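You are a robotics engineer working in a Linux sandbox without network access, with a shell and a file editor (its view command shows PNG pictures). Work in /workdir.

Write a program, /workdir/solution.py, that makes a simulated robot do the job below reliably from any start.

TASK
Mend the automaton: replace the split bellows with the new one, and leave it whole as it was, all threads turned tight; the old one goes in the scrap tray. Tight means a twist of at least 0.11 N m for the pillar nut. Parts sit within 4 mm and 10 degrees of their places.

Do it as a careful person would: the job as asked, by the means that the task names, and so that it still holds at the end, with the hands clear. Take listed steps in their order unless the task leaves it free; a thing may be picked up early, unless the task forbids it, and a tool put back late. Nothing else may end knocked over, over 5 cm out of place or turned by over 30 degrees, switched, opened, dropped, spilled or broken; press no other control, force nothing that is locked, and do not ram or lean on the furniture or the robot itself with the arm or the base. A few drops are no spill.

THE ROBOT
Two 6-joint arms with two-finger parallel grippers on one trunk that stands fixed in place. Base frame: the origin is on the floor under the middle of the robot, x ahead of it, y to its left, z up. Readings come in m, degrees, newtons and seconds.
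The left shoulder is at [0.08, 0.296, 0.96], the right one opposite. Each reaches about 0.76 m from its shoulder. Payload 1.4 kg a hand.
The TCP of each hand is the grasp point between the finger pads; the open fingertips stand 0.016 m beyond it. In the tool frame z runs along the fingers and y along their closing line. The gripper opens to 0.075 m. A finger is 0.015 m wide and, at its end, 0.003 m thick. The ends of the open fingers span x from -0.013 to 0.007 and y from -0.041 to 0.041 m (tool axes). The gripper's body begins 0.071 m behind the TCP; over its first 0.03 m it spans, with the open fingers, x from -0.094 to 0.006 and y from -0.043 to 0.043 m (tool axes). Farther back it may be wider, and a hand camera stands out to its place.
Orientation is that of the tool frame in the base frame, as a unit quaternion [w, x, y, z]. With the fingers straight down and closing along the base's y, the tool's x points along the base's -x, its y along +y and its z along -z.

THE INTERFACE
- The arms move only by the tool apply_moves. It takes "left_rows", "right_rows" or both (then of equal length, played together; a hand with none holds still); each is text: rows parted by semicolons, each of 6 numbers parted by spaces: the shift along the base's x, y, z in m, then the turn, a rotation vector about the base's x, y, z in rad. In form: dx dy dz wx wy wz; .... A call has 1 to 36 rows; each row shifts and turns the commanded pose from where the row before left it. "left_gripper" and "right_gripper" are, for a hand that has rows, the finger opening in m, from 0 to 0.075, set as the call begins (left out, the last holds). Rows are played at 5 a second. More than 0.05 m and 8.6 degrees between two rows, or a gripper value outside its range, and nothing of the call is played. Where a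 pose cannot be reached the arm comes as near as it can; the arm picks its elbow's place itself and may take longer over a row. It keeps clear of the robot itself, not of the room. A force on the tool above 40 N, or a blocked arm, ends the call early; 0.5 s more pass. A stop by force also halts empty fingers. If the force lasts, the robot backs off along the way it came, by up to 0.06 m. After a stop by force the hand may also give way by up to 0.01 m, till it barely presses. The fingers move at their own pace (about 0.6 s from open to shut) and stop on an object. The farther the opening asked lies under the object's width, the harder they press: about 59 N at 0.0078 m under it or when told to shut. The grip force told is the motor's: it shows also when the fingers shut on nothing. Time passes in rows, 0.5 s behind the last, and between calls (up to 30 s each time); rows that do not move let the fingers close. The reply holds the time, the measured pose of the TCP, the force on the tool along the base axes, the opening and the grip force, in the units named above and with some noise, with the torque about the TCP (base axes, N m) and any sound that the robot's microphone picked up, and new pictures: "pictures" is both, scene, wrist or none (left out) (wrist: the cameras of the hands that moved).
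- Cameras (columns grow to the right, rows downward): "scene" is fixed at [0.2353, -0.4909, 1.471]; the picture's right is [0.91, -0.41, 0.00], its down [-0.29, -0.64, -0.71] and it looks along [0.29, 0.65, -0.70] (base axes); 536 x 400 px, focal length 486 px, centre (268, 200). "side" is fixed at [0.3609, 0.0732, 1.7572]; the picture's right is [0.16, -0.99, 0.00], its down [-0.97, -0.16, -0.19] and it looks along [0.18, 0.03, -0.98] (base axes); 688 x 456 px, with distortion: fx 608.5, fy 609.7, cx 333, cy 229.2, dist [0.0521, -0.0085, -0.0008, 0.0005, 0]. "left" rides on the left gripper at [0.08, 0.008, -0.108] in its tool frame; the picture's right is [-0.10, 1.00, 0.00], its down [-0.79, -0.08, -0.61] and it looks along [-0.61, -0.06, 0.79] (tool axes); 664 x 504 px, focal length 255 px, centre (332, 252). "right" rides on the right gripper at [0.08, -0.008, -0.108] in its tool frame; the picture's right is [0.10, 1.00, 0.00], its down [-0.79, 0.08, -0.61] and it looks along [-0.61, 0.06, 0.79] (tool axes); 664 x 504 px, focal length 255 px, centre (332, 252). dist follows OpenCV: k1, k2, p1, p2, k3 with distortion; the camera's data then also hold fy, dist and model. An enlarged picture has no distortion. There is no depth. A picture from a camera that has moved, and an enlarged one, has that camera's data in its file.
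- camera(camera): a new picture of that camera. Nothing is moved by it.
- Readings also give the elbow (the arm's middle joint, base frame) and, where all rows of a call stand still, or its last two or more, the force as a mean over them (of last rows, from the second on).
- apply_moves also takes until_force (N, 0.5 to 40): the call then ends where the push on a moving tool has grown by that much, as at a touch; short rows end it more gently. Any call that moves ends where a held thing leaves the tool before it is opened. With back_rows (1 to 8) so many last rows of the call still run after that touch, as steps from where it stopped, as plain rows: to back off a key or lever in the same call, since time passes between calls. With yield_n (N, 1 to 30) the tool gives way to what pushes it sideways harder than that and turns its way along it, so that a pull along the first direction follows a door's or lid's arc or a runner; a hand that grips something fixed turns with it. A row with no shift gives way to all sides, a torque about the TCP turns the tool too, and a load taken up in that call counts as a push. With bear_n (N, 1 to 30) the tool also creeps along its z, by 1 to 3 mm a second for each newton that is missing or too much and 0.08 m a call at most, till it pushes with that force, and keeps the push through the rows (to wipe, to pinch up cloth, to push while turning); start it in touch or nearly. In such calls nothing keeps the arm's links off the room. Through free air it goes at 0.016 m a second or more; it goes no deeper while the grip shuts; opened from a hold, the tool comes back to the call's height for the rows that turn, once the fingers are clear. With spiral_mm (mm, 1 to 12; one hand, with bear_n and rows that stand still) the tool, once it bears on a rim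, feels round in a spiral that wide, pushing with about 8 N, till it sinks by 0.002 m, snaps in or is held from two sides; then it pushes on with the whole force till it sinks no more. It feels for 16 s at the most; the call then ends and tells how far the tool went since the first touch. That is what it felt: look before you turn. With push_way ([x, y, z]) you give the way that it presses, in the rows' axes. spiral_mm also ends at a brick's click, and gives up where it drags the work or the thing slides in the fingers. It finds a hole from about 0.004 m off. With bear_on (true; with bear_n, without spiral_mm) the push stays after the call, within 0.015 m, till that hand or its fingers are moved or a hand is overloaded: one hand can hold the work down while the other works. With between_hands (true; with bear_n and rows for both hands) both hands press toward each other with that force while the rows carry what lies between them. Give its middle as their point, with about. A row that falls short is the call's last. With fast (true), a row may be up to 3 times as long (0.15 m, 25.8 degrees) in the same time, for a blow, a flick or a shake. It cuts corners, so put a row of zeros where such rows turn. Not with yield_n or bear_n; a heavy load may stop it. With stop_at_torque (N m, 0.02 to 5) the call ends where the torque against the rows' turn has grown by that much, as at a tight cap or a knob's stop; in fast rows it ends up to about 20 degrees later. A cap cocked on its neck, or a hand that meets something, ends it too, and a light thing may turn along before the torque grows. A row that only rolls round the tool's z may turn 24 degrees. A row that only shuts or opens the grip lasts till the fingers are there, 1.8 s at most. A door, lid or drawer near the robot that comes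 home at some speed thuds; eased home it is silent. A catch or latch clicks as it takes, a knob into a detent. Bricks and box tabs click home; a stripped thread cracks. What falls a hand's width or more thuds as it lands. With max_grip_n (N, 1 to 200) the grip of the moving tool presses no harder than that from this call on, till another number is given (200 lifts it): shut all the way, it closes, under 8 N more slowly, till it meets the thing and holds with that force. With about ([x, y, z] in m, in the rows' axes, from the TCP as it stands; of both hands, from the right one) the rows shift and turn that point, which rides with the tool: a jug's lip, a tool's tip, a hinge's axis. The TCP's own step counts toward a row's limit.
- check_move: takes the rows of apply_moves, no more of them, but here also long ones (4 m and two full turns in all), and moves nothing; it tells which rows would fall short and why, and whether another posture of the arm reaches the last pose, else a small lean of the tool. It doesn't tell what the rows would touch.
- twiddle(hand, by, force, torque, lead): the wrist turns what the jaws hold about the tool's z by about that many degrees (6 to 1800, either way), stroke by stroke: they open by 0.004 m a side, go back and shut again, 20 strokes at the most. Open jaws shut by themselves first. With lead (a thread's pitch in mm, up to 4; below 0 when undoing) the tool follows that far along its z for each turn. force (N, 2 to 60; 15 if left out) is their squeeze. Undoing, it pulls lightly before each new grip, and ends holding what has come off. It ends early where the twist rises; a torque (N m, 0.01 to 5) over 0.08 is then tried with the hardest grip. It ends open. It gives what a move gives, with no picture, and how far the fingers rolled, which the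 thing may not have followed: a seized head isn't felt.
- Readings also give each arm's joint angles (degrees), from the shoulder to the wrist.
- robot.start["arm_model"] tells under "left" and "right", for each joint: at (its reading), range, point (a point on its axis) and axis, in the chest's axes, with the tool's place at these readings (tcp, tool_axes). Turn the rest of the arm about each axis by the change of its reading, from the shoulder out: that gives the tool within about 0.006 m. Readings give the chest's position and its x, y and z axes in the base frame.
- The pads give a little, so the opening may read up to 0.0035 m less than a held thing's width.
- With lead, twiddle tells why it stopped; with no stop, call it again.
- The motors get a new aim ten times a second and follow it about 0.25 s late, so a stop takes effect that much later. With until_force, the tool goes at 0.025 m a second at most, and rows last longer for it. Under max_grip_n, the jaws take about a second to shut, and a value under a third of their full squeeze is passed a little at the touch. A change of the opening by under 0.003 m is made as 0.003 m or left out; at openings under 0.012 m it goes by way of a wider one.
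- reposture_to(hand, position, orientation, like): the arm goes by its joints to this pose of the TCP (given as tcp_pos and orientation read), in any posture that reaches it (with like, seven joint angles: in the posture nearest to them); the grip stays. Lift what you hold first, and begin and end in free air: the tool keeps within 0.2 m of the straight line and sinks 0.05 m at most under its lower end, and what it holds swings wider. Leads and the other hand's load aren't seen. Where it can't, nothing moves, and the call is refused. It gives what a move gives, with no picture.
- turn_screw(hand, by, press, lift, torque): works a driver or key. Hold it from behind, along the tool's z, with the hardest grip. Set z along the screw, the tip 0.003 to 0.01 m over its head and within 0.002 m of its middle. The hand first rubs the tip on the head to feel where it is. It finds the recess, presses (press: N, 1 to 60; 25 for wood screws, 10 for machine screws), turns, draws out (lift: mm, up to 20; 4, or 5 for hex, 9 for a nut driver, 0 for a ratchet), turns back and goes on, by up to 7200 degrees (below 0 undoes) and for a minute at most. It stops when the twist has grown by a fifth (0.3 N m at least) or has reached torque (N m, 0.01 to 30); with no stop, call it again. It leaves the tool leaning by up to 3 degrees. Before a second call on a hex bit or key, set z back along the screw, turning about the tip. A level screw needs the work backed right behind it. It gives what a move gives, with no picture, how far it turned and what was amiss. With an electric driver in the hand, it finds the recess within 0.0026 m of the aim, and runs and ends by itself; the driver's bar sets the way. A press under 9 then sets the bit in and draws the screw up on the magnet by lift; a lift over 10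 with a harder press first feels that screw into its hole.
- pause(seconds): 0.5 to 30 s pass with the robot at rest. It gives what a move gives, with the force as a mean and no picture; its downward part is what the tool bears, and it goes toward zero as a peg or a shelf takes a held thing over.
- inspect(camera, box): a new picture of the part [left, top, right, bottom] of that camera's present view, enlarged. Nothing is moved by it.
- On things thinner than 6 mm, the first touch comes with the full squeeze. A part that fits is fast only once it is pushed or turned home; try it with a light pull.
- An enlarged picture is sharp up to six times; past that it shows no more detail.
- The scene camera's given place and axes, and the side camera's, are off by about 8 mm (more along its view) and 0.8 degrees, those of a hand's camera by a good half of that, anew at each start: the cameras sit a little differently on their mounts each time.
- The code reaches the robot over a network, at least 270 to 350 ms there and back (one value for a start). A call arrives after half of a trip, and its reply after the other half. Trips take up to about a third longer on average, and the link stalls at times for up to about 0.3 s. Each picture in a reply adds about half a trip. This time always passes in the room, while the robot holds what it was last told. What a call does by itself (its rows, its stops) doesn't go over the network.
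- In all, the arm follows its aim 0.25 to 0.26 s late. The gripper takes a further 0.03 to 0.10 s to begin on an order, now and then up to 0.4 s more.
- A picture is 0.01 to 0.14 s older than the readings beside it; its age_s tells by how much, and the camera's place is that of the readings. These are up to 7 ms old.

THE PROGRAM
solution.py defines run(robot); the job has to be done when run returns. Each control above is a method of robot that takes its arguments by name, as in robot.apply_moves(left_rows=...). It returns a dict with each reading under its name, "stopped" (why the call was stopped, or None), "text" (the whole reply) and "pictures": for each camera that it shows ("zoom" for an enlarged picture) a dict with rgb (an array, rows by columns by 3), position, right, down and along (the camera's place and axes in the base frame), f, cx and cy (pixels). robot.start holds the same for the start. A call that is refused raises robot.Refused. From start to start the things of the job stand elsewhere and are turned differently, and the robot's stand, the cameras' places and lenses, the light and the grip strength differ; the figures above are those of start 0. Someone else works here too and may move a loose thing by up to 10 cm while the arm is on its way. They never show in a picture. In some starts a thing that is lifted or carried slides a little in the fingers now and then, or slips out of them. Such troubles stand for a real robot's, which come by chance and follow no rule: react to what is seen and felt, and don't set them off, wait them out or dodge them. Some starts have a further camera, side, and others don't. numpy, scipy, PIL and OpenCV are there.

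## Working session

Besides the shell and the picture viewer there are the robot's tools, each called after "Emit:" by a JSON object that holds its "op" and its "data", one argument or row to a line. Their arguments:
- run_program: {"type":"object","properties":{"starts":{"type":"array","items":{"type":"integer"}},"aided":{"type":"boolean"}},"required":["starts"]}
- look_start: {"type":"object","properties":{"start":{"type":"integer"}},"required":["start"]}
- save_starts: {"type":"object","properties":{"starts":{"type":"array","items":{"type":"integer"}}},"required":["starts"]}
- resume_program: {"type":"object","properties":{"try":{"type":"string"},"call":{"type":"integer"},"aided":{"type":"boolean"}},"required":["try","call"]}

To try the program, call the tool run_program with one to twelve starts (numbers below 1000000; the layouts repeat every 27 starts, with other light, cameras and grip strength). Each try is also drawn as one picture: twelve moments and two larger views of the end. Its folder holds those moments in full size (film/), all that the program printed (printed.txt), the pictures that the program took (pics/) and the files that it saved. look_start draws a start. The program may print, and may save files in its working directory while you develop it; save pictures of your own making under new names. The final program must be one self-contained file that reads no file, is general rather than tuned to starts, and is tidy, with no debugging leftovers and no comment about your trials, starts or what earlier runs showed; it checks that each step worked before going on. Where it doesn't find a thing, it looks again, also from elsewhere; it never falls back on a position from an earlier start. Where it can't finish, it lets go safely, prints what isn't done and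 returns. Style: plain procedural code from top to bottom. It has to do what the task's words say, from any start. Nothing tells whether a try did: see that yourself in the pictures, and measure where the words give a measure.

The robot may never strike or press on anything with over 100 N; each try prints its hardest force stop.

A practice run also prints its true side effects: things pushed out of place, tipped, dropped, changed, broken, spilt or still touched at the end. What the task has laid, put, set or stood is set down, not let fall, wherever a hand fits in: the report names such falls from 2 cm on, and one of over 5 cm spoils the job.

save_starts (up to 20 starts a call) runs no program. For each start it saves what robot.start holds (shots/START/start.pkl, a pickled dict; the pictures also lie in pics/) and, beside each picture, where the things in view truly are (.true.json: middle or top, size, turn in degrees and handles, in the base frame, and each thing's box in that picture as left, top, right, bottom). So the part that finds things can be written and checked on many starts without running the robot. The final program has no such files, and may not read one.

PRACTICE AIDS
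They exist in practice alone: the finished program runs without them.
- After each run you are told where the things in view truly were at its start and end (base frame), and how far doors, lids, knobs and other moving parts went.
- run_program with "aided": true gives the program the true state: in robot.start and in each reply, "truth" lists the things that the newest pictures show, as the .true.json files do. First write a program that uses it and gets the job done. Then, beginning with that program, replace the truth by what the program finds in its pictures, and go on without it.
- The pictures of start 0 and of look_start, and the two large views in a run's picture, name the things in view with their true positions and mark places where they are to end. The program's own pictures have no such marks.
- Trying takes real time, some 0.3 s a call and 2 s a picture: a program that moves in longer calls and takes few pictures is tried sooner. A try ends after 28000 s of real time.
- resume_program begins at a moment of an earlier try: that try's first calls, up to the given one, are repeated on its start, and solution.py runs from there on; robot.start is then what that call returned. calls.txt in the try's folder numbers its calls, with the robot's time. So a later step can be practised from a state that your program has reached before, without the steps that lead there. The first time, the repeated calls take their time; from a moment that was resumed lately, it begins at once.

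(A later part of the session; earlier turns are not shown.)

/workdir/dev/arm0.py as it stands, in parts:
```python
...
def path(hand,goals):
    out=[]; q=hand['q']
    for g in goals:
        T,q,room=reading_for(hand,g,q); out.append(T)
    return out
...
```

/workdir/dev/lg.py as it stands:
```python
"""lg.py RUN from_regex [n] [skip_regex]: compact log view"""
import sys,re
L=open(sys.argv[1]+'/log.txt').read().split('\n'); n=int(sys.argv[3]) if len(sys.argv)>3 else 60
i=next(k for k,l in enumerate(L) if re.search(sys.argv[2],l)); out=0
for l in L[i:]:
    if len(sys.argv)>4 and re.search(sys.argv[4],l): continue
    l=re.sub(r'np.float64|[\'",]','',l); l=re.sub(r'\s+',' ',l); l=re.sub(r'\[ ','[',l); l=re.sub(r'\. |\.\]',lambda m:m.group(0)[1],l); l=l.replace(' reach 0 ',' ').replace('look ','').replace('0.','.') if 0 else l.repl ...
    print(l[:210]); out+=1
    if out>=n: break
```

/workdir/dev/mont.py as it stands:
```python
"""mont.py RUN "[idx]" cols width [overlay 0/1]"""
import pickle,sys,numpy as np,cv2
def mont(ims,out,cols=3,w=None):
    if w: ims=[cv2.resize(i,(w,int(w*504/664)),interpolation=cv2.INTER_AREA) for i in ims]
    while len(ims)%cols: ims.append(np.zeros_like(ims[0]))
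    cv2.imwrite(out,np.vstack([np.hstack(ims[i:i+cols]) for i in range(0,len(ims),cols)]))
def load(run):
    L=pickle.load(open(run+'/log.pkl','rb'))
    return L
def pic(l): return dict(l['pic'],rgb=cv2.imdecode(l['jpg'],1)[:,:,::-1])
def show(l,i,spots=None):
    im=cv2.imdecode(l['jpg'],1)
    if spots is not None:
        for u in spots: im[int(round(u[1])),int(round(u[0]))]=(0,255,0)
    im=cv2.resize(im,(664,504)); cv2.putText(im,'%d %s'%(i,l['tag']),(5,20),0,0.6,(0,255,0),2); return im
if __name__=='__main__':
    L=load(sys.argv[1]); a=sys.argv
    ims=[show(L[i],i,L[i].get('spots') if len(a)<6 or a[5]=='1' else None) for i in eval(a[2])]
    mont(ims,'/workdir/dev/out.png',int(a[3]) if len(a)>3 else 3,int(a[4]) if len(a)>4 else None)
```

Emit:
{"op": "run_program", "data": {
  "starts": [81,82,84,86,88,89,90,92,95,96,97,99],
  "aided": true
}}

```text
start 81: the program ran to its end; ended at 2899 s after 1162 calls; force stops 0; side effects: none; picture: runs/024_start81/film.png
truly, at the start (base frame, m): great wheel middle [0.538, 0.17, 0.772], turned -90.0 degrees; song pinion middle [0.519, 0.138, 0.774], turned -90.0 degrees; new bellows middle [0.635, 0.173, 0.765], turned 129.0 degrees; top plate middle [0.53, 0.14, 0.809], turned -90.0 degrees; pillar nut middle [0.53, 0.202, 0.811], turned -90.0 degrees; pillar nut middle [0.53, 0.078, 0.811], turned -90.0 degrees; clockwork finch middle [0.531, 0.152, 0.837], turned -90.0 degrees; split bellows middle [0.53, 0.104, 0.789], turned -90.0 degrees; scrap top [0.476, -0.131, 0.744], turned -54.0 degrees; scrap tray middle [0.476, -0.131, 0.751], turned -54.0 degrees; movement bed middle [0.53, 0.14, 0.779], turned -90.0 degrees; finch rest middle [0.554, 0.423, 0.749], turned -87.0 degrees
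truly, at the end (base frame, m): great wheel middle [0.536, 0.17, 0.772], turned -89.0 degrees; song pinion middle [0.517, 0.138, 0.774], turned -89.0 degrees; new bellows middle [0.635, 0.173, 0.765], turned 129.0 degrees; top plate middle [0.528, 0.14, 0.809], turned -89.0 degrees; pillar nut middle [0.524, 0.173, 0.818], turned -162.0 degrees; pillar nut middle [0.529, 0.078, 0.811], turned -89.0 degrees; clockwork finch middle [0.529, 0.152, 0.837], turned -89.0 degrees; split bellows middle [0.529, 0.104, 0.789], turned -89.0 degrees; scrap top [0.476, -0.131, 0.744], turned -54.0 degrees; scrap tray middle [0.476, -0.131, 0.751], turned -54.0 degrees; finch rest middle [0.554, 0.423, 0.749], turned -87.0 degrees; movement bed middle [0.528, 0.14, 0.779], turned -89.0 degrees
Trying again: the left nut has slipped out of the fingers.
Trying again: the left nut can't be found.
Trying again: the left nut can't be found.
Trying again: the left nut can't be found.
Trying again: the left nut can't be found.
Stopped: the left nut can't be found. Not done: take off the left nut; take off the right nut; lift off the top plate; put the split bellows in the tray; put in the new bellows; put back the top plate; screw on the left nut; screw on the right nut.

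start 82: the program ran to its end; ended at 1702 s after 842 calls; force stops 0; side effects: none; picture: runs/024_start82/film.png
truly, at the start (base frame, m): great wheel middle [0.438, 0.07, 0.772], turned -90.0 degrees; song pinion middle [0.419, 0.038, 0.774], turned -90.0 degrees; new bellows middle [0.566, -0.008, 0.765], turned 123.0 degrees; top plate middle [0.43, 0.04, 0.809], turned -90.0 degrees; pillar nut middle [0.43, 0.102, 0.811], turned -90.0 degrees; pillar nut middle [0.43, -0.022, 0.811], turned -90.0 degrees; clockwork finch middle [0.431, 0.052, 0.837], turned -90.0 degrees; split bellows middle [0.43, 0.004, 0.789], turned -90.0 degrees; scrap top [0.48, -0.212, 0.744], turned -68.0 degrees; scrap tray middle [0.48, -0.212, 0.751], turned -68.0 degrees; movement bed middle [0.43, 0.04, 0.779], turned -90.0 degrees; finch rest middle [0.399, 0.261, 0.749], turned -116.0 degrees
truly, at the end (base frame, m): great wheel middle [0.434, 0.069, 0.772], turned -90.0 degrees; song pinion middle [0.415, 0.038, 0.774], turned -90.0 degrees; new bellows middle [0.426, 0.004, 0.789], turned 90.0 degrees; top plate middle [0.426, 0.039, 0.809], turned -90.0 degrees; pillar nut middle [0.426, 0.101, 0.811], turned 142.0 degrees; pillar nut middle [0.426, -0.023, 0.811], turned 174.0 degrees; clockwork finch middle [0.427, 0.052, 0.837], turned -89.0 degrees; split bellows middle [0.484, -0.211, 0.769], turned -128.0 degrees; scrap top [0.48, -0.212, 0.744], turned -68.0 degrees; finch rest middle [0.399, 0.261, 0.749], turned -116.0 degrees; scrap tray middle [0.48, -0.212, 0.751], turned -68.0 degrees; movement bed middle [0.426, 0.039, 0.779], turned -90.0 degrees
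Trying again: the new bellows has slipped out of the fingers.
Trying again: the new bellows has slipped out of the fingers.
Trying again: the right nut has slipped out of the fingers.
The bellows is changed and both nuts are tight.

start 84: the program ran to its end; ended at 3216 s after 1067 calls; force stops 0; side effects: none; picture: runs/024_start84/film.png
truly, at the start (base frame, m): great wheel middle [0.438, 0.17, 0.772], turned -90.0 degrees; song pinion middle [0.419, 0.138, 0.774], turned -90.0 degrees; new bellows middle [0.567, 0.299, 0.765], turned 65.0 degrees; top plate middle [0.43, 0.14, 0.809], turned -90.0 degrees; pillar nut middle [0.43, 0.202, 0.811], turned -90.0 degrees; pillar nut middle [0.43, 0.078, 0.811], turned -90.0 degrees; clockwork finch middle [0.431, 0.152, 0.837], turned -90.0 degrees; split bellows middle [0.43, 0.104, 0.789], turned -90.0 degrees; scrap top [0.355, -0.166, 0.744], turned -65.0 degrees; finch rest middle [0.329, 0.31, 0.749], turned -92.0 degrees; movement bed middle [0.43, 0.14, 0.779], turned -90.0 degrees; scrap tray middle [0.355, -0.166, 0.751], turned -65.0 degrees
truly, at the end (base frame, m): great wheel middle [0.436, 0.17, 0.772], turned -89.0 degrees; song pinion middle [0.417, 0.138, 0.774], turned -89.0 degrees; new bellows middle [0.567, 0.299, 0.765], turned 65.0 degrees; top plate middle [0.428, 0.139, 0.809], turned -89.0 degrees; pillar nut middle [0.42, 0.173, 0.818], turned -161.0 degrees; pillar nut middle [0.429, 0.078, 0.811], turned -89.0 degrees; clockwork finch middle [0.429, 0.152, 0.837], turned -86.0 degrees; split bellows middle [0.429, 0.104, 0.789], turned -89.0 degrees; scrap top [0.355, -0.166, 0.744], turned -65.0 degrees; finch rest middle [0.329, 0.31, 0.749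], turned -92.0 degrees; scrap tray middle [0.355, -0.166, 0.751], turned -65.0 degrees; movement bed middle [0.428, 0.139, 0.779], turned -89.0 degrees
Trying again: the left nut has slipped out of the fingers.
Trying again: the left nut can't be found.
Trying again: the left nut can't be found.
Trying again: the left nut can't be found.
Trying again: the left nut can't be found.
Stopped: the left nut can't be found. Not done: take off the left nut; take off the right nut; lift off the top plate; put the split bellows in the tray; put in the new bellows; put back the top plate; screw on the left nut; screw on the right nut.

start 86: the program ran to its end; ended at 1867 s after 921 calls; force stops 0; side effects: none; picture: runs/024_start86/film.png
truly, at the start (base frame, m): great wheel middle [0.488, 0.12, 0.772], turned -90.0 degrees; song pinion middle [0.469, 0.088, 0.774], turned -90.0 degrees; new bellows middle [0.361, 0.256, 0.765], turned 106.0 degrees; top plate middle [0.48, 0.09, 0.809], turned -90.0 degrees; pillar nut middle [0.48, 0.152, 0.811], turned -90.0 degrees; pillar nut middle [0.48, 0.028, 0.811], turned -90.0 degrees; clockwork finch middle [0.481, 0.102, 0.837], turned -90.0 degrees; split bellows middle [0.48, 0.054, 0.789], turned -90.0 degrees; scrap top [0.492, -0.16, 0.744], turned -101.0 degrees; finch rest middle [0.504, 0.279, 0.749], turned -125.0 degrees; movement bed middle [0.48, 0.09, 0.779], turned -90.0 degrees; scrap tray middle [0.492, -0.16, 0.751], turned -101.0 degrees
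truly, at the end (base frame, m): great wheel middle [0.486, 0.119, 0.772], turned -89.0 degrees; song pinion middle [0.467, 0.088, 0.774], turned -89.0 degrees; new bellows middle [0.479, 0.054, 0.789], turned 91.0 degrees; top plate middle [0.479, 0.089, 0.809], turned -89.0 degrees; pillar nut middle [0.477, 0.151, 0.811], turned 102.0 degrees; pillar nut middle [0.479, 0.027, 0.811], turned 157.0 degrees; clockwork finch middle [0.48, 0.101, 0.837], turned -89.0 degrees; split bellows middle [0.496, -0.159, 0.769], turned -116.0 degrees; scrap top [0.492, -0.16, 0.744], turned -101.0 degrees; finch rest middle [0.504, 0.279, 0.749], turned -125.0 degrees; scrap tray middle [0.492, -0.16, 0.751], turned -101.0 degrees; movement bed middle [0.478, 0.089, 0.779], turned -89.0 degrees
Trying again: the plate has slipped out of the fingers.
Trying again: the left nut is not where it was.
Trying again: the right nut won't go into its place.
The bellows is changed and both nuts are tight.

start 88: the program ran to its end; ended at 1776 s after 866 calls; force stops 0; side effects: none; picture: runs/024_start88/film.png
truly, at the start (base frame, m): great wheel middle [0.538, 0.12, 0.772], turned -90.0 degrees; song pinion middle [0.519, 0.088, 0.774], turned -90.0 degrees; new bellows middle [0.592, 0.312, 0.765], turned -82.0 degrees; top plate middle [0.53, 0.09, 0.809], turned -90.0 degrees; pillar nut middle [0.53, 0.152, 0.811], turned -90.0 degrees; pillar nut middle [0.53, 0.028, 0.811], turned -90.0 degrees; clockwork finch middle [0.531, 0.102, 0.837], turned -90.0 degrees; split bellows middle [0.53, 0.054, 0.789], turned -90.0 degrees; scrap top [0.44, -0.134, 0.744], turned -113.0 degrees; finch rest middle [0.511, 0.305, 0.749], turned -105.0 degrees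; movement bed middle [0.53, 0.09, 0.779], turned -90.0 degrees; scrap tray middle [0.44, -0.134, 0.751], turned -113.0 degrees
truly, at the end (base frame, m): great wheel middle [0.538, 0.119, 0.772], turned -90.0 degrees; song pinion middle [0.519, 0.088, 0.774], turned -90.0 degrees; new bellows middle [0.529, 0.054, 0.789], turned -90.0 degrees; top plate middle [0.53, 0.089, 0.809], turned -90.0 degrees; pillar nut middle [0.53, 0.151, 0.811], turned 112.0 degrees; pillar nut middle [0.53, 0.027, 0.811], turned -34.0 degrees; clockwork finch middle [0.531, 0.101, 0.837], turned -89.0 degrees; split bellows middle [0.443, -0.131, 0.769], turned -112.0 degrees; scrap top [0.44, -0.134, 0.744], turned -113.0 degrees; finch rest middle [0.511, 0.305, 0.749], turned -105.0 degrees; scrap tray middle [0.44, -0.134, 0.751], turned -113.0 degrees; movement bed middle [0.53, 0.089, 0.779], turned -90.0 degrees
Trying again: the right nut has slipped out of the fingers.
Trying again: the right nut is not where it was.
The bellows is changed and both nuts are tight.

start 89: the program ran to its end; ended at 2762 s after 1331 calls; force stops 0; side effects: none; picture: runs/024_start89/film.png
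truly, at the start (base frame, m): great wheel middle [0.438, 0.12, 0.772], turned -90.0 degrees; song pinion middle [0.419, 0.088, 0.774], turned -90.0 degrees; new bellows middle [0.504, 0.235, 0.765], turned 10.0 degrees; top plate middle [0.43, 0.09, 0.809], turned -90.0 degrees; pillar nut middle [0.43, 0.152, 0.811], turned -90.0 degrees; pillar nut middle [0.43, 0.028, 0.811], turned -90.0 degrees; clockwork finch middle [0.431, 0.102, 0.837], turned -90.0 degrees; split bellows middle [0.43, 0.054, 0.789], turned -90.0 degrees; scrap top [0.521, -0.211, 0.744], turned -66.0 degrees; finch rest middle [0.381, 0.249, 0.749], turned -121.0 degrees; movement bed middle [0.43, 0.09, 0.779], turned -90.0 degrees; scrap tray middle [0.521, -0.211, 0.751], turned -66.0 degrees; automaton leaflet middle [0.756, 0.154, 0.873], turned -90.0 degrees
truly, at the end (base frame, m): great wheel middle [0.437, 0.119, 0.772], turned -89.0 degrees; song pinion middle [0.418, 0.088, 0.774], turned -89.0 degrees; new bellows middle [0.429, 0.054, 0.789], turned -89.0 degrees; top plate middle [0.429, 0.09, 0.809], turned -89.0 degrees; pillar nut middle [0.428, 0.151, 0.811], turned 53.0 degrees; pillar nut middle [0.429, 0.027, 0.811], turned -175.0 degrees; clockwork finch middle [0.429, 0.102, 0.837], turned -89.0 degrees; split bellows middle [0.524, -0.21, 0.769], turned -156.0 degrees; scrap top [0.521, -0.211, 0.744], turned -66.0 degrees; finch rest middle [0.381, 0.249, 0.749], turned -121.0 degrees; scrap tray middle [0.521, -0.211, 0.751], turned -66.0 degrees; movement bed middle [0.429, 0.089, 0.779], turned -89.0 degrees
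Trying again: the left nut has slipped out of the fingers.
Trying again: the left nut has slipped out of the fingers.
Trying again: the old bellows has slipped out of the fingers.
Trying again: the right nut is not where it was.
Trying again: the right nut has slipped out of the fingers.
Trying again: the right nut has slipped out of the fingers.
The bellows is changed and both nuts are tight.

start 90: the program ran to its end; ended at 1541 s after 750 calls; force stops 0; side effects: none; picture: runs/024_start90/film.png
truly, at the start (base frame, m): great wheel middle [0.538, 0.07, 0.772], turned -90.0 degrees; song pinion middle [0.519, 0.038, 0.774], turned -90.0 degrees; new bellows middle [0.573, 0.282, 0.765], turned -100.0 degrees; top plate middle [0.53, 0.04, 0.809], turned -90.0 degrees; pillar nut middle [0.53, 0.102, 0.811], turned -90.0 degrees; pillar nut middle [0.53, -0.022, 0.811], turned -90.0 degrees; clockwork finch middle [0.531, 0.052, 0.837], turned -90.0 degrees; split bellows middle [0.53, 0.004, 0.789], turned -90.0 degrees; scrap top [0.431, -0.142, 0.744], turned -78.0 degrees; scrap tray middle [0.431, -0.142, 0.751], turned -78.0 degrees; finch rest middle [0.422, 0.129, 0.749], turned -96.0 degrees; movement bed middle [0.53, 0.04, 0.779], turned -90.0 degrees
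truly, at the end (base frame, m): great wheel middle [0.538, 0.071, 0.772], turned -90.0 degrees; song pinion middle [0.519, 0.039, 0.774], turned -90.0 degrees; new bellows middle [0.53, 0.005, 0.789], turned -90.0 degrees; top plate middle [0.53, 0.04, 0.809], turned -90.0 degrees; pillar nut middle [0.53, 0.103, 0.811], turned 96.0 degrees; pillar nut middle [0.531, -0.021, 0.811], turned -72.0 degrees; clockwork finch middle [0.531, 0.052, 0.837], turned -89.0 degrees; split bellows middle [0.433, -0.14, 0.769], turned -93.0 degrees; scrap top [0.431, -0.142, 0.744], turned -78.0 degrees; scrap tray middle [0.431, -0.142, 0.751], turned -78.0 degrees; finch rest middle [0.422, 0.129, 0.749], turned -96.0 degrees; movement bed middle [0.53, 0.041, 0.779], turned -90.0 degrees
The bellows is changed and both nuts are tight.

start 92: the program ran to its end; ended at 1777 s after 842 calls; force stops 0; side effects: none; picture: runs/024_start92/film.png
truly, at the start (base frame, m): great wheel middle [0.538, 0.12, 0.772], turned -90.0 degrees; song pinion middle [0.519, 0.088, 0.774], turned -90.0 degrees; new bellows middle [0.554, 0.278, 0.765], turned -132.0 degrees; top plate middle [0.53, 0.09, 0.809], turned -90.0 degrees; pillar nut middle [0.53, 0.152, 0.811], turned -90.0 degrees; pillar nut middle [0.53, 0.028, 0.811], turned -90.0 degrees; clockwork finch middle [0.531, 0.102, 0.837], turned -90.0 degrees; split bellows middle [0.53, 0.054, 0.789], turned -90.0 degrees; scrap top [0.461, -0.136, 0.744], turned -103.0 degrees; finch rest middle [0.368, 0.216, 0.749], turned -94.0 degrees; scrap tray middle [0.461, -0.136, 0.751], turned -103.0 degrees; movement bed middle [0.53, 0.09, 0.779], turned -90.0 degrees
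truly, at the end (base frame, m): great wheel middle [0.537, 0.119, 0.772], turned -90.0 degrees; song pinion middle [0.518, 0.088, 0.774], turned -90.0 degrees; new bellows middle [0.529, 0.053, 0.789], turned -91.0 degrees; top plate middle [0.529, 0.088, 0.809], turned -90.0 degrees; pillar nut middle [0.529, 0.151, 0.811], turned 157.0 degrees; pillar nut middle [0.528, 0.027, 0.811], turned -174.0 degrees; clockwork finch middle [0.531, 0.1, 0.837], turned -90.0 degrees; split bellows middle [0.464, -0.132, 0.769], turned -103.0 degrees; scrap top [0.461, -0.136, 0.744], turned -103.0 degrees; finch rest middle [0.368, 0.216, 0.749], turned -94.0 degrees; scrap tray middle [0.461, -0.136, 0.751], turned -103.0 degrees; movement bed middle [0.529, 0.089, 0.779], turned -90.0 degrees
Trying again: the plate has slipped out of the fingers.
Trying again: the left nut has slipped out of the fingers.
The bellows is changed and both nuts are tight.

start 95: the program ran to its end; ended at 1731 s after 843 calls; force stops 0; side effects: none; picture: runs/024_start95/film.png
truly, at the start (base frame, m): great wheel middle [0.538, 0.12, 0.772], turned -90.0 degrees; song pinion middle [0.519, 0.088, 0.774], turned -90.0 degrees; new bellows middle [0.425, 0.155, 0.765], turned -8.0 degrees; top plate middle [0.53, 0.09, 0.809], turned -90.0 degrees; pillar nut middle [0.53, 0.152, 0.811], turned -90.0 degrees; pillar nut middle [0.53, 0.028, 0.811], turned -90.0 degrees; clockwork finch middle [0.531, 0.102, 0.837], turned -90.0 degrees; split bellows middle [0.53, 0.054, 0.789], turned -90.0 degrees; scrap top [0.537, -0.128, 0.744], turned -88.0 degrees; finch rest middle [0.502, 0.367, 0.749], turned -72.0 degrees; movement bed middle [0.53, 0.09, 0.779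], turned -90.0 degrees; scrap tray middle [0.537, -0.128, 0.751], turned -88.0 degrees
truly, at the end (base frame, m): great wheel middle [0.539, 0.12, 0.772], turned -90.0 degrees; song pinion middle [0.52, 0.088, 0.774], turned -91.0 degrees; new bellows middle [0.53, 0.054, 0.789], turned -92.0 degrees; top plate middle [0.531, 0.089, 0.809], turned -90.0 degrees; pillar nut middle [0.531, 0.152, 0.811], turned 89.0 degrees; pillar nut middle [0.53, 0.028, 0.811], turned 18.0 degrees; clockwork finch middle [0.532, 0.101, 0.837], turned -91.0 degrees; split bellows middle [0.541, -0.127, 0.769], turned -133.0 degrees; scrap top [0.537, -0.128, 0.744], turned -88.0 degrees; finch rest middle [0.502, 0.367, 0.749], turned -72.0 degrees; scrap tray middle [0.537, -0.128, 0.751], turned -88.0 degrees; movement bed middle [0.531, 0.09, 0.779], turned -91.0 degrees
Trying again: the left nut has slipped out of the fingers.
Trying again: the old bellows has slipped out of the fingers.
Trying again: the new bellows has slipped out of the fingers.
Trying again: the right nut has slipped out of the fingers.
The bellows is changed and both nuts are tight.

start 96: the program ran to its end; ended at 1531 s after 767 calls; force stops 0; side effects: none; picture: runs/024_start96/film.png
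truly, at the start (base frame, m): great wheel middle [0.438, 0.07, 0.772], turned -90.0 degrees; song pinion middle [0.419, 0.039, 0.774], turned -90.0 degrees; new bellows middle [0.489, 0.236, 0.765], turned 23.0 degrees; top plate middle [0.43, 0.04, 0.809], turned -90.0 degrees; pillar nut middle [0.43, 0.102, 0.811], turned -90.0 degrees; pillar nut middle [0.43, -0.022, 0.811], turned -90.0 degrees; clockwork finch middle [0.431, 0.052, 0.837], turned -90.0 degrees; split bellows middle [0.43, 0.004, 0.789], turned -90.0 degrees; scrap top [0.416, -0.211, 0.744], turned -57.0 degrees; finch rest middle [0.333, 0.2, 0.749], turned -73.0 degrees; movement bed middle [0.43, 0.04, 0.779], turned -90.0 degrees; scrap tray middle [0.416, -0.211, 0.751], turned -57.0 degrees
truly, at the end (base frame, m): great wheel middle [0.437, 0.071, 0.772], turned -90.0 degrees; song pinion middle [0.418, 0.039, 0.774], turned -90.0 degrees; new bellows middle [0.43, 0.005, 0.789], turned -90.0 degrees; top plate middle [0.429, 0.04, 0.809], turned -90.0 degrees; pillar nut middle [0.429, 0.103, 0.811], turned 33.0 degrees; pillar nut middle [0.429, -0.021, 0.811], turned 175.0 degrees; clockwork finch middle [0.43, 0.052, 0.837], turned -90.0 degrees; split bellows middle [0.419, -0.208, 0.769], turned -117.0 degrees; scrap top [0.416, -0.211, 0.744], turned -57.0 degrees; finch rest middle [0.333, 0.2, 0.749], turned -73.0 degrees; scrap tray middle [0.416, -0.211, 0.751], turned -57.0 degrees; movement bed middle [0.429, 0.041, 0.779], turned -90.0 degrees
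Trying again: the left nut is not where it was.
Trying again: the left nut has slipped out of the fingers.
The bellows is changed and both nuts are tight.

start 97: the program ran to its end; ended at 1623 s after 769 calls; force stops 0; side effects: none; picture: runs/024_start97/film.png
truly, at the start (base frame, m): great wheel middle [0.488, 0.07, 0.772], turned -90.0 degrees; song pinion middle [0.469, 0.038, 0.774], turned -90.0 degrees; new bellows middle [0.554, 0.184, 0.765], turned 12.0 degrees; top plate middle [0.48, 0.04, 0.809], turned -90.0 degrees; pillar nut middle [0.48, 0.102, 0.811], turned -90.0 degrees; pillar nut middle [0.48, -0.022, 0.811], turned -90.0 degrees; clockwork finch middle [0.481, 0.052, 0.837], turned -90.0 degrees; split bellows middle [0.48, 0.004, 0.789], turned -90.0 degrees; scrap top [0.374, -0.266, 0.744], turned -129.0 degrees; finch rest middle [0.472, 0.285, 0.749], turned -117.0 degrees; movement bed middle [0.48, 0.04, 0.779], turned -90.0 degrees; scrap tray middle [0.374, -0.266, 0.751], turned -129.0 degrees
truly, at the end (base frame, m): great wheel middle [0.486, 0.07, 0.772], turned -90.0 degrees; song pinion middle [0.468, 0.038, 0.774], turned -89.0 degrees; new bellows middle [0.478, 0.005, 0.789], turned -89.0 degrees; top plate middle [0.479, 0.04, 0.809], turned -90.0 degrees; pillar nut middle [0.478, 0.102, 0.811], turned 83.0 degrees; pillar nut middle [0.479, -0.022, 0.811], turned 127.0 degrees; clockwork finch middle [0.48, 0.052, 0.837], turned -91.0 degrees; split bellows middle [0.377, -0.266, 0.769], turned -113.0 degrees; scrap top [0.374, -0.266, 0.744], turned -129.0 degrees; scrap tray middle [0.374, -0.266, 0.751], turned -129.0 degrees; finch rest middle [0.472, 0.285, 0.749],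 turned -117.0 degrees; movement bed middle [0.478, 0.04, 0.779], turned -89.0 degrees
Trying again: the right nut has slipped out of the fingers.
The bellows is changed and both nuts are tight.

start 99: the program ran to its end; ended at 1790 s after 683 calls; force stops 0; side effects: none; picture: runs/024_start99/film.png
truly, at the start (base frame, m): great wheel middle [0.488, 0.07, 0.772], turned -90.0 degrees; song pinion middle [0.469, 0.038, 0.774], turned -90.0 degrees; new bellows middle [0.5, 0.167, 0.765], turned 159.0 degrees; top plate middle [0.48, 0.04, 0.809], turned -90.0 degrees; pillar nut middle [0.48, 0.102, 0.811], turned -90.0 degrees; pillar nut middle [0.48, -0.022, 0.811], turned -90.0 degrees; clockwork finch middle [0.481, 0.052, 0.837], turned -90.0 degrees; split bellows middle [0.48, 0.004, 0.789], turned -90.0 degrees; scrap top [0.444, -0.298, 0.744], turned -73.0 degrees; scrap tray middle [0.444, -0.298, 0.751], turned -73.0 degrees; movement bed middle [0.48, 0.04, 0.779], turned -90.0 degrees; finch rest middle [0.468, 0.274, 0.749], turned -104.0 degrees
truly, at the end (base frame, m): great wheel middle [0.485, 0.069, 0.772], turned -90.0 degrees; song pinion middle [0.466, 0.037, 0.774], turned -90.0 degrees; new bellows middle [0.5, 0.167, 0.765], turned 159.0 degrees; top plate middle [0.403, 0.025, 0.762], turned -82.0 degrees; pillar nut middle [0.403, 0.168, 0.747], turned 122.0 degrees; pillar nut middle [0.364, -0.032, 0.747], turned 89.0 degrees; clockwork finch middle [0.338, 0.111, 0.751], turned -65.0 degrees; split bellows middle [0.477, 0.003, 0.789], turned -90.0 degrees; scrap top [0.444, -0.298, 0.744], turned -73.0 degrees; scrap tray middle [0.444, -0.298, 0.751], turned -73.0 degrees; finch rest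 middle [0.468, 0.274, 0.749], turned -104.0 degrees; movement bed middle [0.476, 0.039, 0.779], turned -90.0 degrees
Trying again: the plate has slipped out of the fingers.
Trying again: the plate can't be found.
Trying again: the plate can't be found.
Trying again: the plate can't be found.
Trying again: the plate can't be found.
Stopped: the plate can't be found. Not done: lift off the top plate; put the split bellows in the tray; put in the new bellows; put back the top plate; screw on the left nut; screw on the right nut.
```

```bash
cd /workdir; python3 dev/seats.py 024 nut; python3 dev/seats.py 024 plate;  grep -h "BIAS" runs/024_*/log.txt | grep -v "\[-\?0\. *-\?0\. " | tr '\n' ' '; for d in runs/024_*; do echo $d $(grep -c "FAKE DROP" $d/log.txt) $(grep -c "slipped" $d/log.txt); done | tr '\n' ';'; grep -H "FAKE DROP" runs/024_start{81,84,99}/log.txt
```

```text
024_start82 SEATED left nut tries  n 4 yaw -30 gap 0.0221 stall [ 1.4  0.4 77.3] x 1.3..1.4 end [-0.8 -0.1 68.3] tilt [ 0.1 -0.1]
024_start82 SEATED right nut tries n 0 yaw -45 gap 0.0221 stall   end [-0.4 -0.6 68.7] tilt [-0.1  0.2]
024_start86 SEATED left nut tries  n 0 yaw -15 gap 0.0232 stall   end [-0.2 -0.2 68.2] tilt [-0.2 -0.2]
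024_start86 MISHAP the right nut w n 16 yaw -29 gap 0.0222 stall [ 0.6 -0.6 78.2] x -4.0..2.3 end [-2.4  1.9 78.1] tilt [-0.   0.1]
024_start86 SEATED right nut tries n 0 yaw -30 gap 0.0224 stall   end [-0.  -0.1 68.8] tilt [-0.   0.1]
024_start88 SEATED left nut tries  n 3 yaw -15 gap 0.0223 stall [ 0.7  0.6 77.7] x -0.2..1.7 end [ 0.1 -0.2 68.6] tilt [0.1 0. ]
024_start88 SEATED right nut tries n 0 yaw -30 gap 0.0223 stall   end [ 0.4 -0.5 68.5] tilt [-0.1 -0.3]
024_start89 SEATED left nut tries  n 0 yaw -31 gap 0.0222 stall   end [-0.3  0.4 67.5] tilt [-0.  0.]
024_start89 SEATED right nut tries n 0 yaw -46 gap 0.0233 stall   end [ 0.6 -0.2 68.8] tilt [-0.1 -0. ]
024_start90 SEATED left nut tries  n 2 yaw -30 gap 0.0223 stall [ 0.6 -0.7 77.7] x 0.6..0.6 end [-0.8 -0.2 68.4] tilt [ 0.1 -0.3]
024_start90 SEATED right nut tries n 1 yaw -30 gap 0.0235 stall [ 1.9 -1.3 82.2] x 1.9..1.9 end [ 0.9  0.1 69.6] tilt [-0.1 -0.3]
024_start92 SEATED left nut tries  n 0 yaw -15 gap 0.0222 stall   end [ 0.4  0.5 68.4] tilt [-0.1 -0.2]
024_start92 SEATED right nut tries n 6 yaw -30 gap 0.0222 stall [ 0.1  0.1 78.3] x -0.1..1.0 end [-1.4  2.2 68.4] tilt [0.5 0.5]
024_start95 SEATED left nut tries  n 0 yaw -16 gap 0.0238 stall   end [-0.4  0.1 67.3] tilt [-0.   0.1]
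024_start95 SEATED right nut tries n 6 yaw -30 gap 0.0231 stall [ 0.4  0.6 78.3] x 0.2..1.6 end [-0.9 -1.1 69.7] tilt [-0.   0.2]
024_start96 SEATED left nut tries  n 2 yaw -30 gap 0.0237 stall [ 1.3 -0.2 77.8] x 1.3..1.3 end [-0.7  0.6 68.7] tilt [ 0.1 -0.1]
024_start96 SEATED right nut tries n 6 yaw -45 gap 0.0221 stall [ 1.1  0.4 78.3] x 0.6..1.6 end [-1.9 -0.3 69.1] tilt [0.3 0.4]
024_start97 SEATED left nut tries  n 0 yaw -30 gap 0.0236 stall   end [-0.2  0.3 67.8] tilt [-0.1 -0. ]
024_start97 SEATED right nut tries n 7 yaw -45 gap 0.0223 stall [ 1.2  0.1 78.5] x -2.9..1.4 end [-1.9  1.2 69.2] tilt [0.1 0.5]
024_start82 SEATED plate tries 0   n 0 yaw -90 gap 0.0454 stall   end [ 0.8 -0.1 62.1] tilt [-0.1 -0.1]
024_start86 SEATED plate tries 0   n 0 yaw -90 gap 0.0454 stall   end [ 0.2 -0.8 61.9] tilt [-0.1 -0.4]
024_start88 SEATED plate tries 0   n 0 yaw 90 gap 0.0455 stall   end [ 0.4  0.2 59.8] tilt [-0.3 -0.2]
024_start89 SEATED plate tries 0   n 0 yaw -90 gap 0.0451 stall   end [-0.  -0.4 62.9] tilt [ 0.1 -0.1]
024_start90 SEATED plate tries 2   n 2 yaw 91 gap 0.0454 stall [ 0.2  0.1 72.8] x 0.2..0.2 end [ 0.4 -0.3 63.6] tilt [0.  0.1]
024_start92 SEATED plate tries 0   n 0 yaw 90 gap 0.0456 stall   end [ 0.2 -1.1 62.5] tilt [-0.3 -0.1]
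024_start95 SEATED plate tries 0   n 0 yaw 91 gap 0.0456 stall   end [-0.1 -0.5 61.9] tilt [-0.2  0.2]
024_start96 SEATED plate tries 0   n 0 yaw -90 gap 0.0454 stall   end [-0.1 -0.4 61.6] tilt [-0.   0.1]
024_start97 SEATED plate tries 0   n 0 yaw -89 gap 0.0453 stall   end [ 0.6  0.3 62.5] tilt [-0.1 -0.1]
BIAS [1.8 0.3 0. ] BIAS [-1.7  0.4 -0. ] BIAS [-1.5 -1.  -0. ] BIAS [ 1.8  0.4 -0. ] BIAS [-1.   1.5  0. ] BIAS [-0.5 -1.7  0. ] BIAS [-1.7 -0.6 -0. ] BIAS [-1.7  0.6  0. ] runs/024_start81 1 1;runs/024_start82 3 3;runs/024_start84 1 1;runs/024_start86 1 1;runs/024_start88 1 1;runs/024_start89 4 5;runs/024_start90 0 0;runs/024_start92 2 2;runs/024_start95 4 4;runs/024_start96 1 1;runs/024_start97 1 1;runs/024_start99 1 1;runs/024_start81/log.txt:FAKE DROP left nut 1 [ -0.  63. 100.  -0.  -0.  -0.]
runs/024_start84/log.txt:FAKE DROP left nut 0 [ -0.  62. 102.   0.  -0.   0.]
runs/024_start99/log.txt:FAKE DROP plate 9 [-5.  3. 81.  1.  2.  0.]
```

```bash
cd /workdir && for s in 86 88 89 96; do grep -B7 -A1 "is not where it was" runs/024_start$s/log.txt -h | grep -v "comb\|go h\|HOLD" | sed 's/  */ /g' | cut -c1-170; grep -A200 "is not where it was" runs/024_start$s/log.txt | grep -m1 FOUND; echo; done; python3 dev/lg.py runs/024_start81 "FAKE DROP" 90 "comb|go h" | cut -c1-110 | grep -v " bed q" | head -50
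```

```text
 #158 look l bed q 0.96 reach 0.012 [ 0.2 -0.1 -0.3 -0.2 -0. -0.2]
 #159 look l left nut q 0.98 reach 0.012 [ 0. 1.6 -1.7 1.1 1.4 -0.2]
 #160 look l left nut q 0.00 reach 0.005 [ 0. 0. 0. -0. 0. 0.]
 #161 look l left nut q 0.00 reach 0.015 [ 0. 0. 0. -0. 0. 0.]
MISHAP the left nut is not where it was
 TR [('pillar nu', [0.312, 0.22, 0.747], 133.0, 0), ('pillar nu', [0.432, -0.063, 0.747], 160.0, 0), ('movement ', [0.478, 0.089, 0.779], -89.0, 0)]
FOUND left nut [317.6  219.31 743.68  -0.     0.     2.24] [0. 0. 1.]

 #167 look r bed q -1.00 reach 0.012 [ 0. 0. 0. -0. 0. 0.]
 #168 look r right nut q 0.91 reach 0.012 [ 2.9 -2.1 -0.1 -1. -1.1 1.8]
 #169 look r right nut q 0.45 reach 0.005 [ 0.7 -1.9 0.6 0.1 -0. 6.5]
 #170 look r right nut q 0.53 reach 0.015 [ 1.5 -2.1 0.5 -0.3 -1.4 6.5]
MISHAP the right nut is not where it was
 TR [('pillar nu', [0.53, 0.152, 0.811], 112.0, 0), ('pillar nu', [0.597, -0.082, 0.747], 45.0, 180), ('movement ', [0.53, 0.09, 0.779], -90.0, 0)]
FOUND right nut [595.38 -85.33 731.8    0.    -0.    -0.83] [ 0.  0. -1.]

 #433 look l bed q 0.97 reach 0.012 [-0.4 2.6 0.8 -0.2 0.5 0. ]
 #434 look l right nut q 0.98 reach 0.012 [-0.2 0.7 0.7 0.7 0.8 0.1]
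 #435 look l right nut q 0.00 reach 0.005 [0. 0. 0. 0. 0. 0.]
 #436 look l right nut q 0.00 reach 0.015 [0. 0. 0. 0. 0. 0.]
MISHAP the right nut is not where it was
 TR [('pillar nu', [0.428, 0.151, 0.811], 53.0, 0), ('pillar nu', [0.459, -0.131, 0.747], 178.0, 0), ('movement ', [0.429, 0.089, 0.779], -89.0, 0)]
FOUND right nut [ 469.39 -131.94  740.08   -0.     -0.     -0.95] [0. 0. 1.]

 #104 look l bed q 0.92 reach 0.012 [-0.8 0.9 -0.7 -0.4 -0.3 0.4]
 #105 look l left nut q 0.99 reach 0.012 [ 0.1 0.9 -1.7 0.9 1.1 1. ]
 #106 look l left nut q 0.00 reach 0.005 [ 0. 0. 0. -0. -0. 0.]
 #107 look l left nut q 0.00 reach 0.015 [ 0. 0. 0. -0. -0. 0.]
MISHAP the left nut is not where it was
 TR [('pillar nu', [0.492, 0.218, 0.747], 66.0, 0), ('pillar nu', [0.369, -0.11, 0.747], 177.0, 0), ('movement ', [0.43, 0.04, 0.779], -90.0, 0)]
FOUND left nut [488.2  212.68 737.88   0.    -0.    -1.72] [0. 0. 1.]

FAKE DROP left nut 1 [-0 63 100 -0 -0 -0]
MISHAP the left nut has slipped out of the fingers
 TR [(pillar nu [0.527 0.201 0.816] -39.0 0) (pillar nu [0.529 0.078 0.811] -89.0 0) (movement [0.528 0.14 0.7
===== lay_aside left nut 305.2
 #40 l left nut q 0.12 reach 0.005 [-0 -3.5 -3.4 0.4 2.1 1.7]
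 #41 l left nut q 0.26 reach 0.015 [2.1 -11.5 -4.3 8.2 9.5 1.8]
 #42 l left nut q 0.38 reach 0.005 [4.8 -8.5 -10.5 -11.8 1.9 2.8]
 #43 l left nut q 0.43 reach 0.015 [4 -16.8 -7.4 -6.6 8.5 2.8]
 #45 l left nut q 0.42 reach 0.005 [-4.3 -3.4 -4.7 9.1 0.2 -2 ]
 #46 l left nut q 0.42 reach 0.015 [-4.4 -3.6 -4.6 8.2 -0.2 -0.5]
 #47 l left nut q 0.46 reach 0.005 [-5.4 -2.3 -3.3 15.6 19.6 -0.2]
 #48 l left nut q 0.50 reach 0.015 [-4.6 -2 -4.4 15.6 0 -4.5]
 #50 l left nut q 0.31 reach 0.005 [-2.8 -0.7 -2.7 -7.6 1.4 1.1]
 #51 l left nut q 0.43 reach 0.015 [-2.9 8.3 -2.6 -8.7 2.7 -0.1]
 #52 l left nut q 0.31 reach 0.005 [-2.4 -1.7 -3 -12.5 3.2 9.9]
 #53 l left nut q 0.44 reach 0.015 [-2.8 8.4 -1.9 -8.9 -3.9 -3.9]
 #55 l left nut q 0.52 reach 0.005 [-3.6 -0.3 -2.8 1.1 2.5 -2.3]
 #56 l left nut q 0.53 reach 0.015 [-3.5 -0.3 -2.8 0.9 1.2 -2.9]
 #57 l left nut q 0.50 reach 0.005 [-3 -0.4 -3.7 0.1 5.9 -5.1]
 #58 l left nut q 0.52 reach 0.015 [-3.9 -0.2 -2.5 1 3 -4.3]
 TR [(pillar nu [0.524 0.173 0.818] -162.0 133) (pillar nu [0.529 0.078 0.811] -89.0 0) (movement [0.528 0.14 
 #62 l left nut q 0.39 reach 0.015 [-0.2 0.1 -0.1 0 1.3 -0 ]
 #63 l left nut q 0.37 reach 0.015 [0.5 -0.6 -0.2 -0.5 -1.9 -0.8]
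 #64 l left nut q 0.32 reach 0.015 [-1 -0.1 0.6 -0.9 2 2.7]
 #66 l left nut q 0.27 reach 0.015 [0.1 0.9 0.5 1 0.7 4.5]
 #68 l left nut q 0.31 reach 0.015 [1.3 0.8 -2.2 -1 0.8 -0.7]
 #69 l left nut q 0.38 reach 0.015 [1.4 2.3 -1.2 2.9 1.4 -6.8]
 #70 l left nut q 0.41 reach 0.015 [-1.6 -2.4 2.6 -0.7 0.2 -0.2]
 #71 l left nut q 0.31 reach 0.015 [2.2 2.1 0.4 -0.7 0.6 -1 ]
 #75 l left nut q 0.25 reach 0.015 [-5.9 -1.5 -3.5 0.9 0.7 2.6]
 #76 l left nut q 0.55 reach 0.015 [-0.3 -0.1 -0.3 -0 6.5 -0 ]
 #77 l left nut q 0.25 reach 0.015 [-0.7 -0.3 1.3 -0.6 -1.2 6 ]
 #78 l left nut q 0.27 reach 0.015 [0.2 0.5 -1.4 1.9 1.1 1.2]
 #83 l left nut q 0.29 reach 0.015 [1.9 1.2 -0.7 -0.4 0.5 3.4]
 #84 l left nut q 0.32 reach 0.015 [-1 -0.5 1.9 0.6 2 -13.3]
 #85 l left nut q 0.39 reach 0.015 [-1.8 -0.8 1.4 -0.2 0.7 -4 ]
 #86 l left nut q 0.29 reach 0.015 [0.4 0.6 -1.2 -0.7 0.1 -0.9]
 #89 l left nut q 0.15 reach 0.015 [-0.9 -0.3 0.3 -0 -0.1 -0.1]
 #90 l left nut q 0.24 reach 0.015 [-0.8 -0.1 0.6 -0.1 1.9 -7.8]
 #91 l left nut q 0.33 reach 0.015 [-0.8 0.2 0.2 0.3 1.4 0.6]
 #92 l left nut q 0.15 reach 0.015 [-0.2 -0.8 0.3 0 -0 -0.3]
 #96 l left nut q 0.38 reach 0.015 [0.5 1 -0.2 0.6 0.4 -2.4]
 #97 l left nut q 0.47 reach 0.015 [-1.5 -0.7 1.2 0.4 2.3 2.9]
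 #98 l left nut q 0.30 reach 0.015 [-2.4 -2.8 2.9 1 -0.8 -0.9]
 #103 l left nut q 0.18 reach 0.015 [-0.4 0.6 0.4 -0.1 0.2 5.1]
 #104 l left nut q 0.38 reach 0.015 [-3.8 -3.7 5.7 -1.8 -0 1.8]
 #105 l left nut q 0.27 reach 0.015 [0.3 0.7 -1.3 -0.3 -0 5.6]
 #108 l left nut q 0.15 reach 0.015 [-1 -1.1 0.4 0.1 0.2 0.5]
 #109 l left nut q 0.44 reach 0.015 [-0.3 -0.5 0.5 -0.9 -0 0.4]
 #110 l left nut q 0.30 reach 0.015 [-1 -0.4 0.8 1 -0.5 16.6]
```

```bash
cd /workdir && grep " TR" runs/024_start84/log.txt | tail -1; grep -h "rummage" -A1 runs/024_start81/log.txt | head -30 | cut -c1-100; python3 - <<'E'
import sys; sys.path.insert(0,'dev')
from mont import *
out=[]
for s in (81,84):
    L=load('runs/024_start%d'%s)
    idx=[i for i,l in enumerate(L) if l.get('thing')=='bed' and i>36][:14]
    print(idx)
    out+=[show(L[i],i) for i in (idx[1],idx[3],idx[4])]
mont(out,'dev/out.png',3,560)
E
```

```text
    TR [('pillar nu', [0.42, 0.173, 0.818], -161.0, 140), ('pillar nu', [0.429, 0.078, 0.811], -89.0, 0), ('movement ', [0.428, 0.139, 0.779], -89.0, 0)]
   rummage 0.27 [0.7 0.  0.7] [ 6. 42. 64. -0.  0. 15.]
  #138 look l left nut q 0.67 reach 0.003 [-1.2  4.1 -0.3  5.3  2.  -8.9]
   rummage 0.26 [1. 0. 0.] [ -16.   28.   64.    0.   -0. -105.]
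  #139 look l left nut q 0.70 reach 0.003 [-1.3 -0.4  0.7 -0.8 -0.1  2.3]
   rummage 0.24 [1. 0. 0.] [-15. -68.  24.   0.   0. 165.]
  #140 look l left nut q 0.56 reach 0.003 [-1.6  2.3  1.6 -0.8  2.8 14. ]
   rummage 0.21 [0.7 0.  0.7] [ 5. -8. 64. -0. -0.  0.]
   rummage 0.21 [1. 0. 0.] [-47.  67.  24.  -0.   0. 180.]
   rummage 0.20 [1. 0. 0.] [ -23.  -55.   64.   -0.   -0. -150.]
   rummage 0.19 [0. 0. 1.] [20. 28. 64. -0. -0.  0.]
  go height 0.035
--
   rummage 0.32 [0.7 0.  0.7] [-18. -52.  64.  -0.   0. -60.]
  #159 look l left nut q 0.37 reach 0.003 [ 0.4  0.4 -0.7  4.2 -1.6 -4.4]
   rummage 0.27 [1. 0. 0.] [-21. -59.  64.  -0.   0.  45.]
  #160 look l left nut q 0.19 reach 0.003 [ 1.3  1.4 -0.4 -3.   3.   1.8]
   rummage 0.26 [1. 0. 0.] [-45.  72.  24.  -0.  -0.  90.]
  #161 look l left nut q 0.53 reach 0.003 [ 0.4 -4.1 -0.8 -9.1  0.8  1.2]
   rummage 0.26 [0.7 0.  0.7] [  3.  37.  64.  -0.   0. 150.]
  #162 look l left nut q 0.45 reach 0.003 [-4.1 -2.3 -1.9  2.1 -0.5 -3.5]
   rummage 0.25 [1. 0. 0.] [  6.  40.  64.  -0.   0. 135.]
  #163 look l left nut q 0.19 reach 0.003 [-0.7  0.6 -0.3  2.1  0.9 -1.6]
   rummage 0.22 [0.7 0.  0.7] [-45.  76.  24.  -0.  -0. -45.]
  #164 look l left nut q 0.11 reach 0.003 [ 0.  -0.9 -0.1 -1.6 -0.7  0.4]
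   rummage 0.22 [1. 0. 0.] [-48. -59.  24.   0.   0. 165.]
  go height 0.035
--
   rummage 0.36 [1. 0. 0.] [-46.  76.  24.  -0.  -0.  90.]
  #178 look l left nut q 0.63 reach 0.003 [ 0.4 -0.1  0.3  3.5  0.2  0.7]
   rummage 0.25 [0.7 0.  0.7] [ 8. 29. 64. -0. -0.  0.]
[38, 39, 44, 49, 54, 59, 72, 80, 93, 100, 112, 123, 141, 165]
[40, 41, 42, 43, 44, 45, 46, 47, 48, 50, 52, 54, 55, 60]
```

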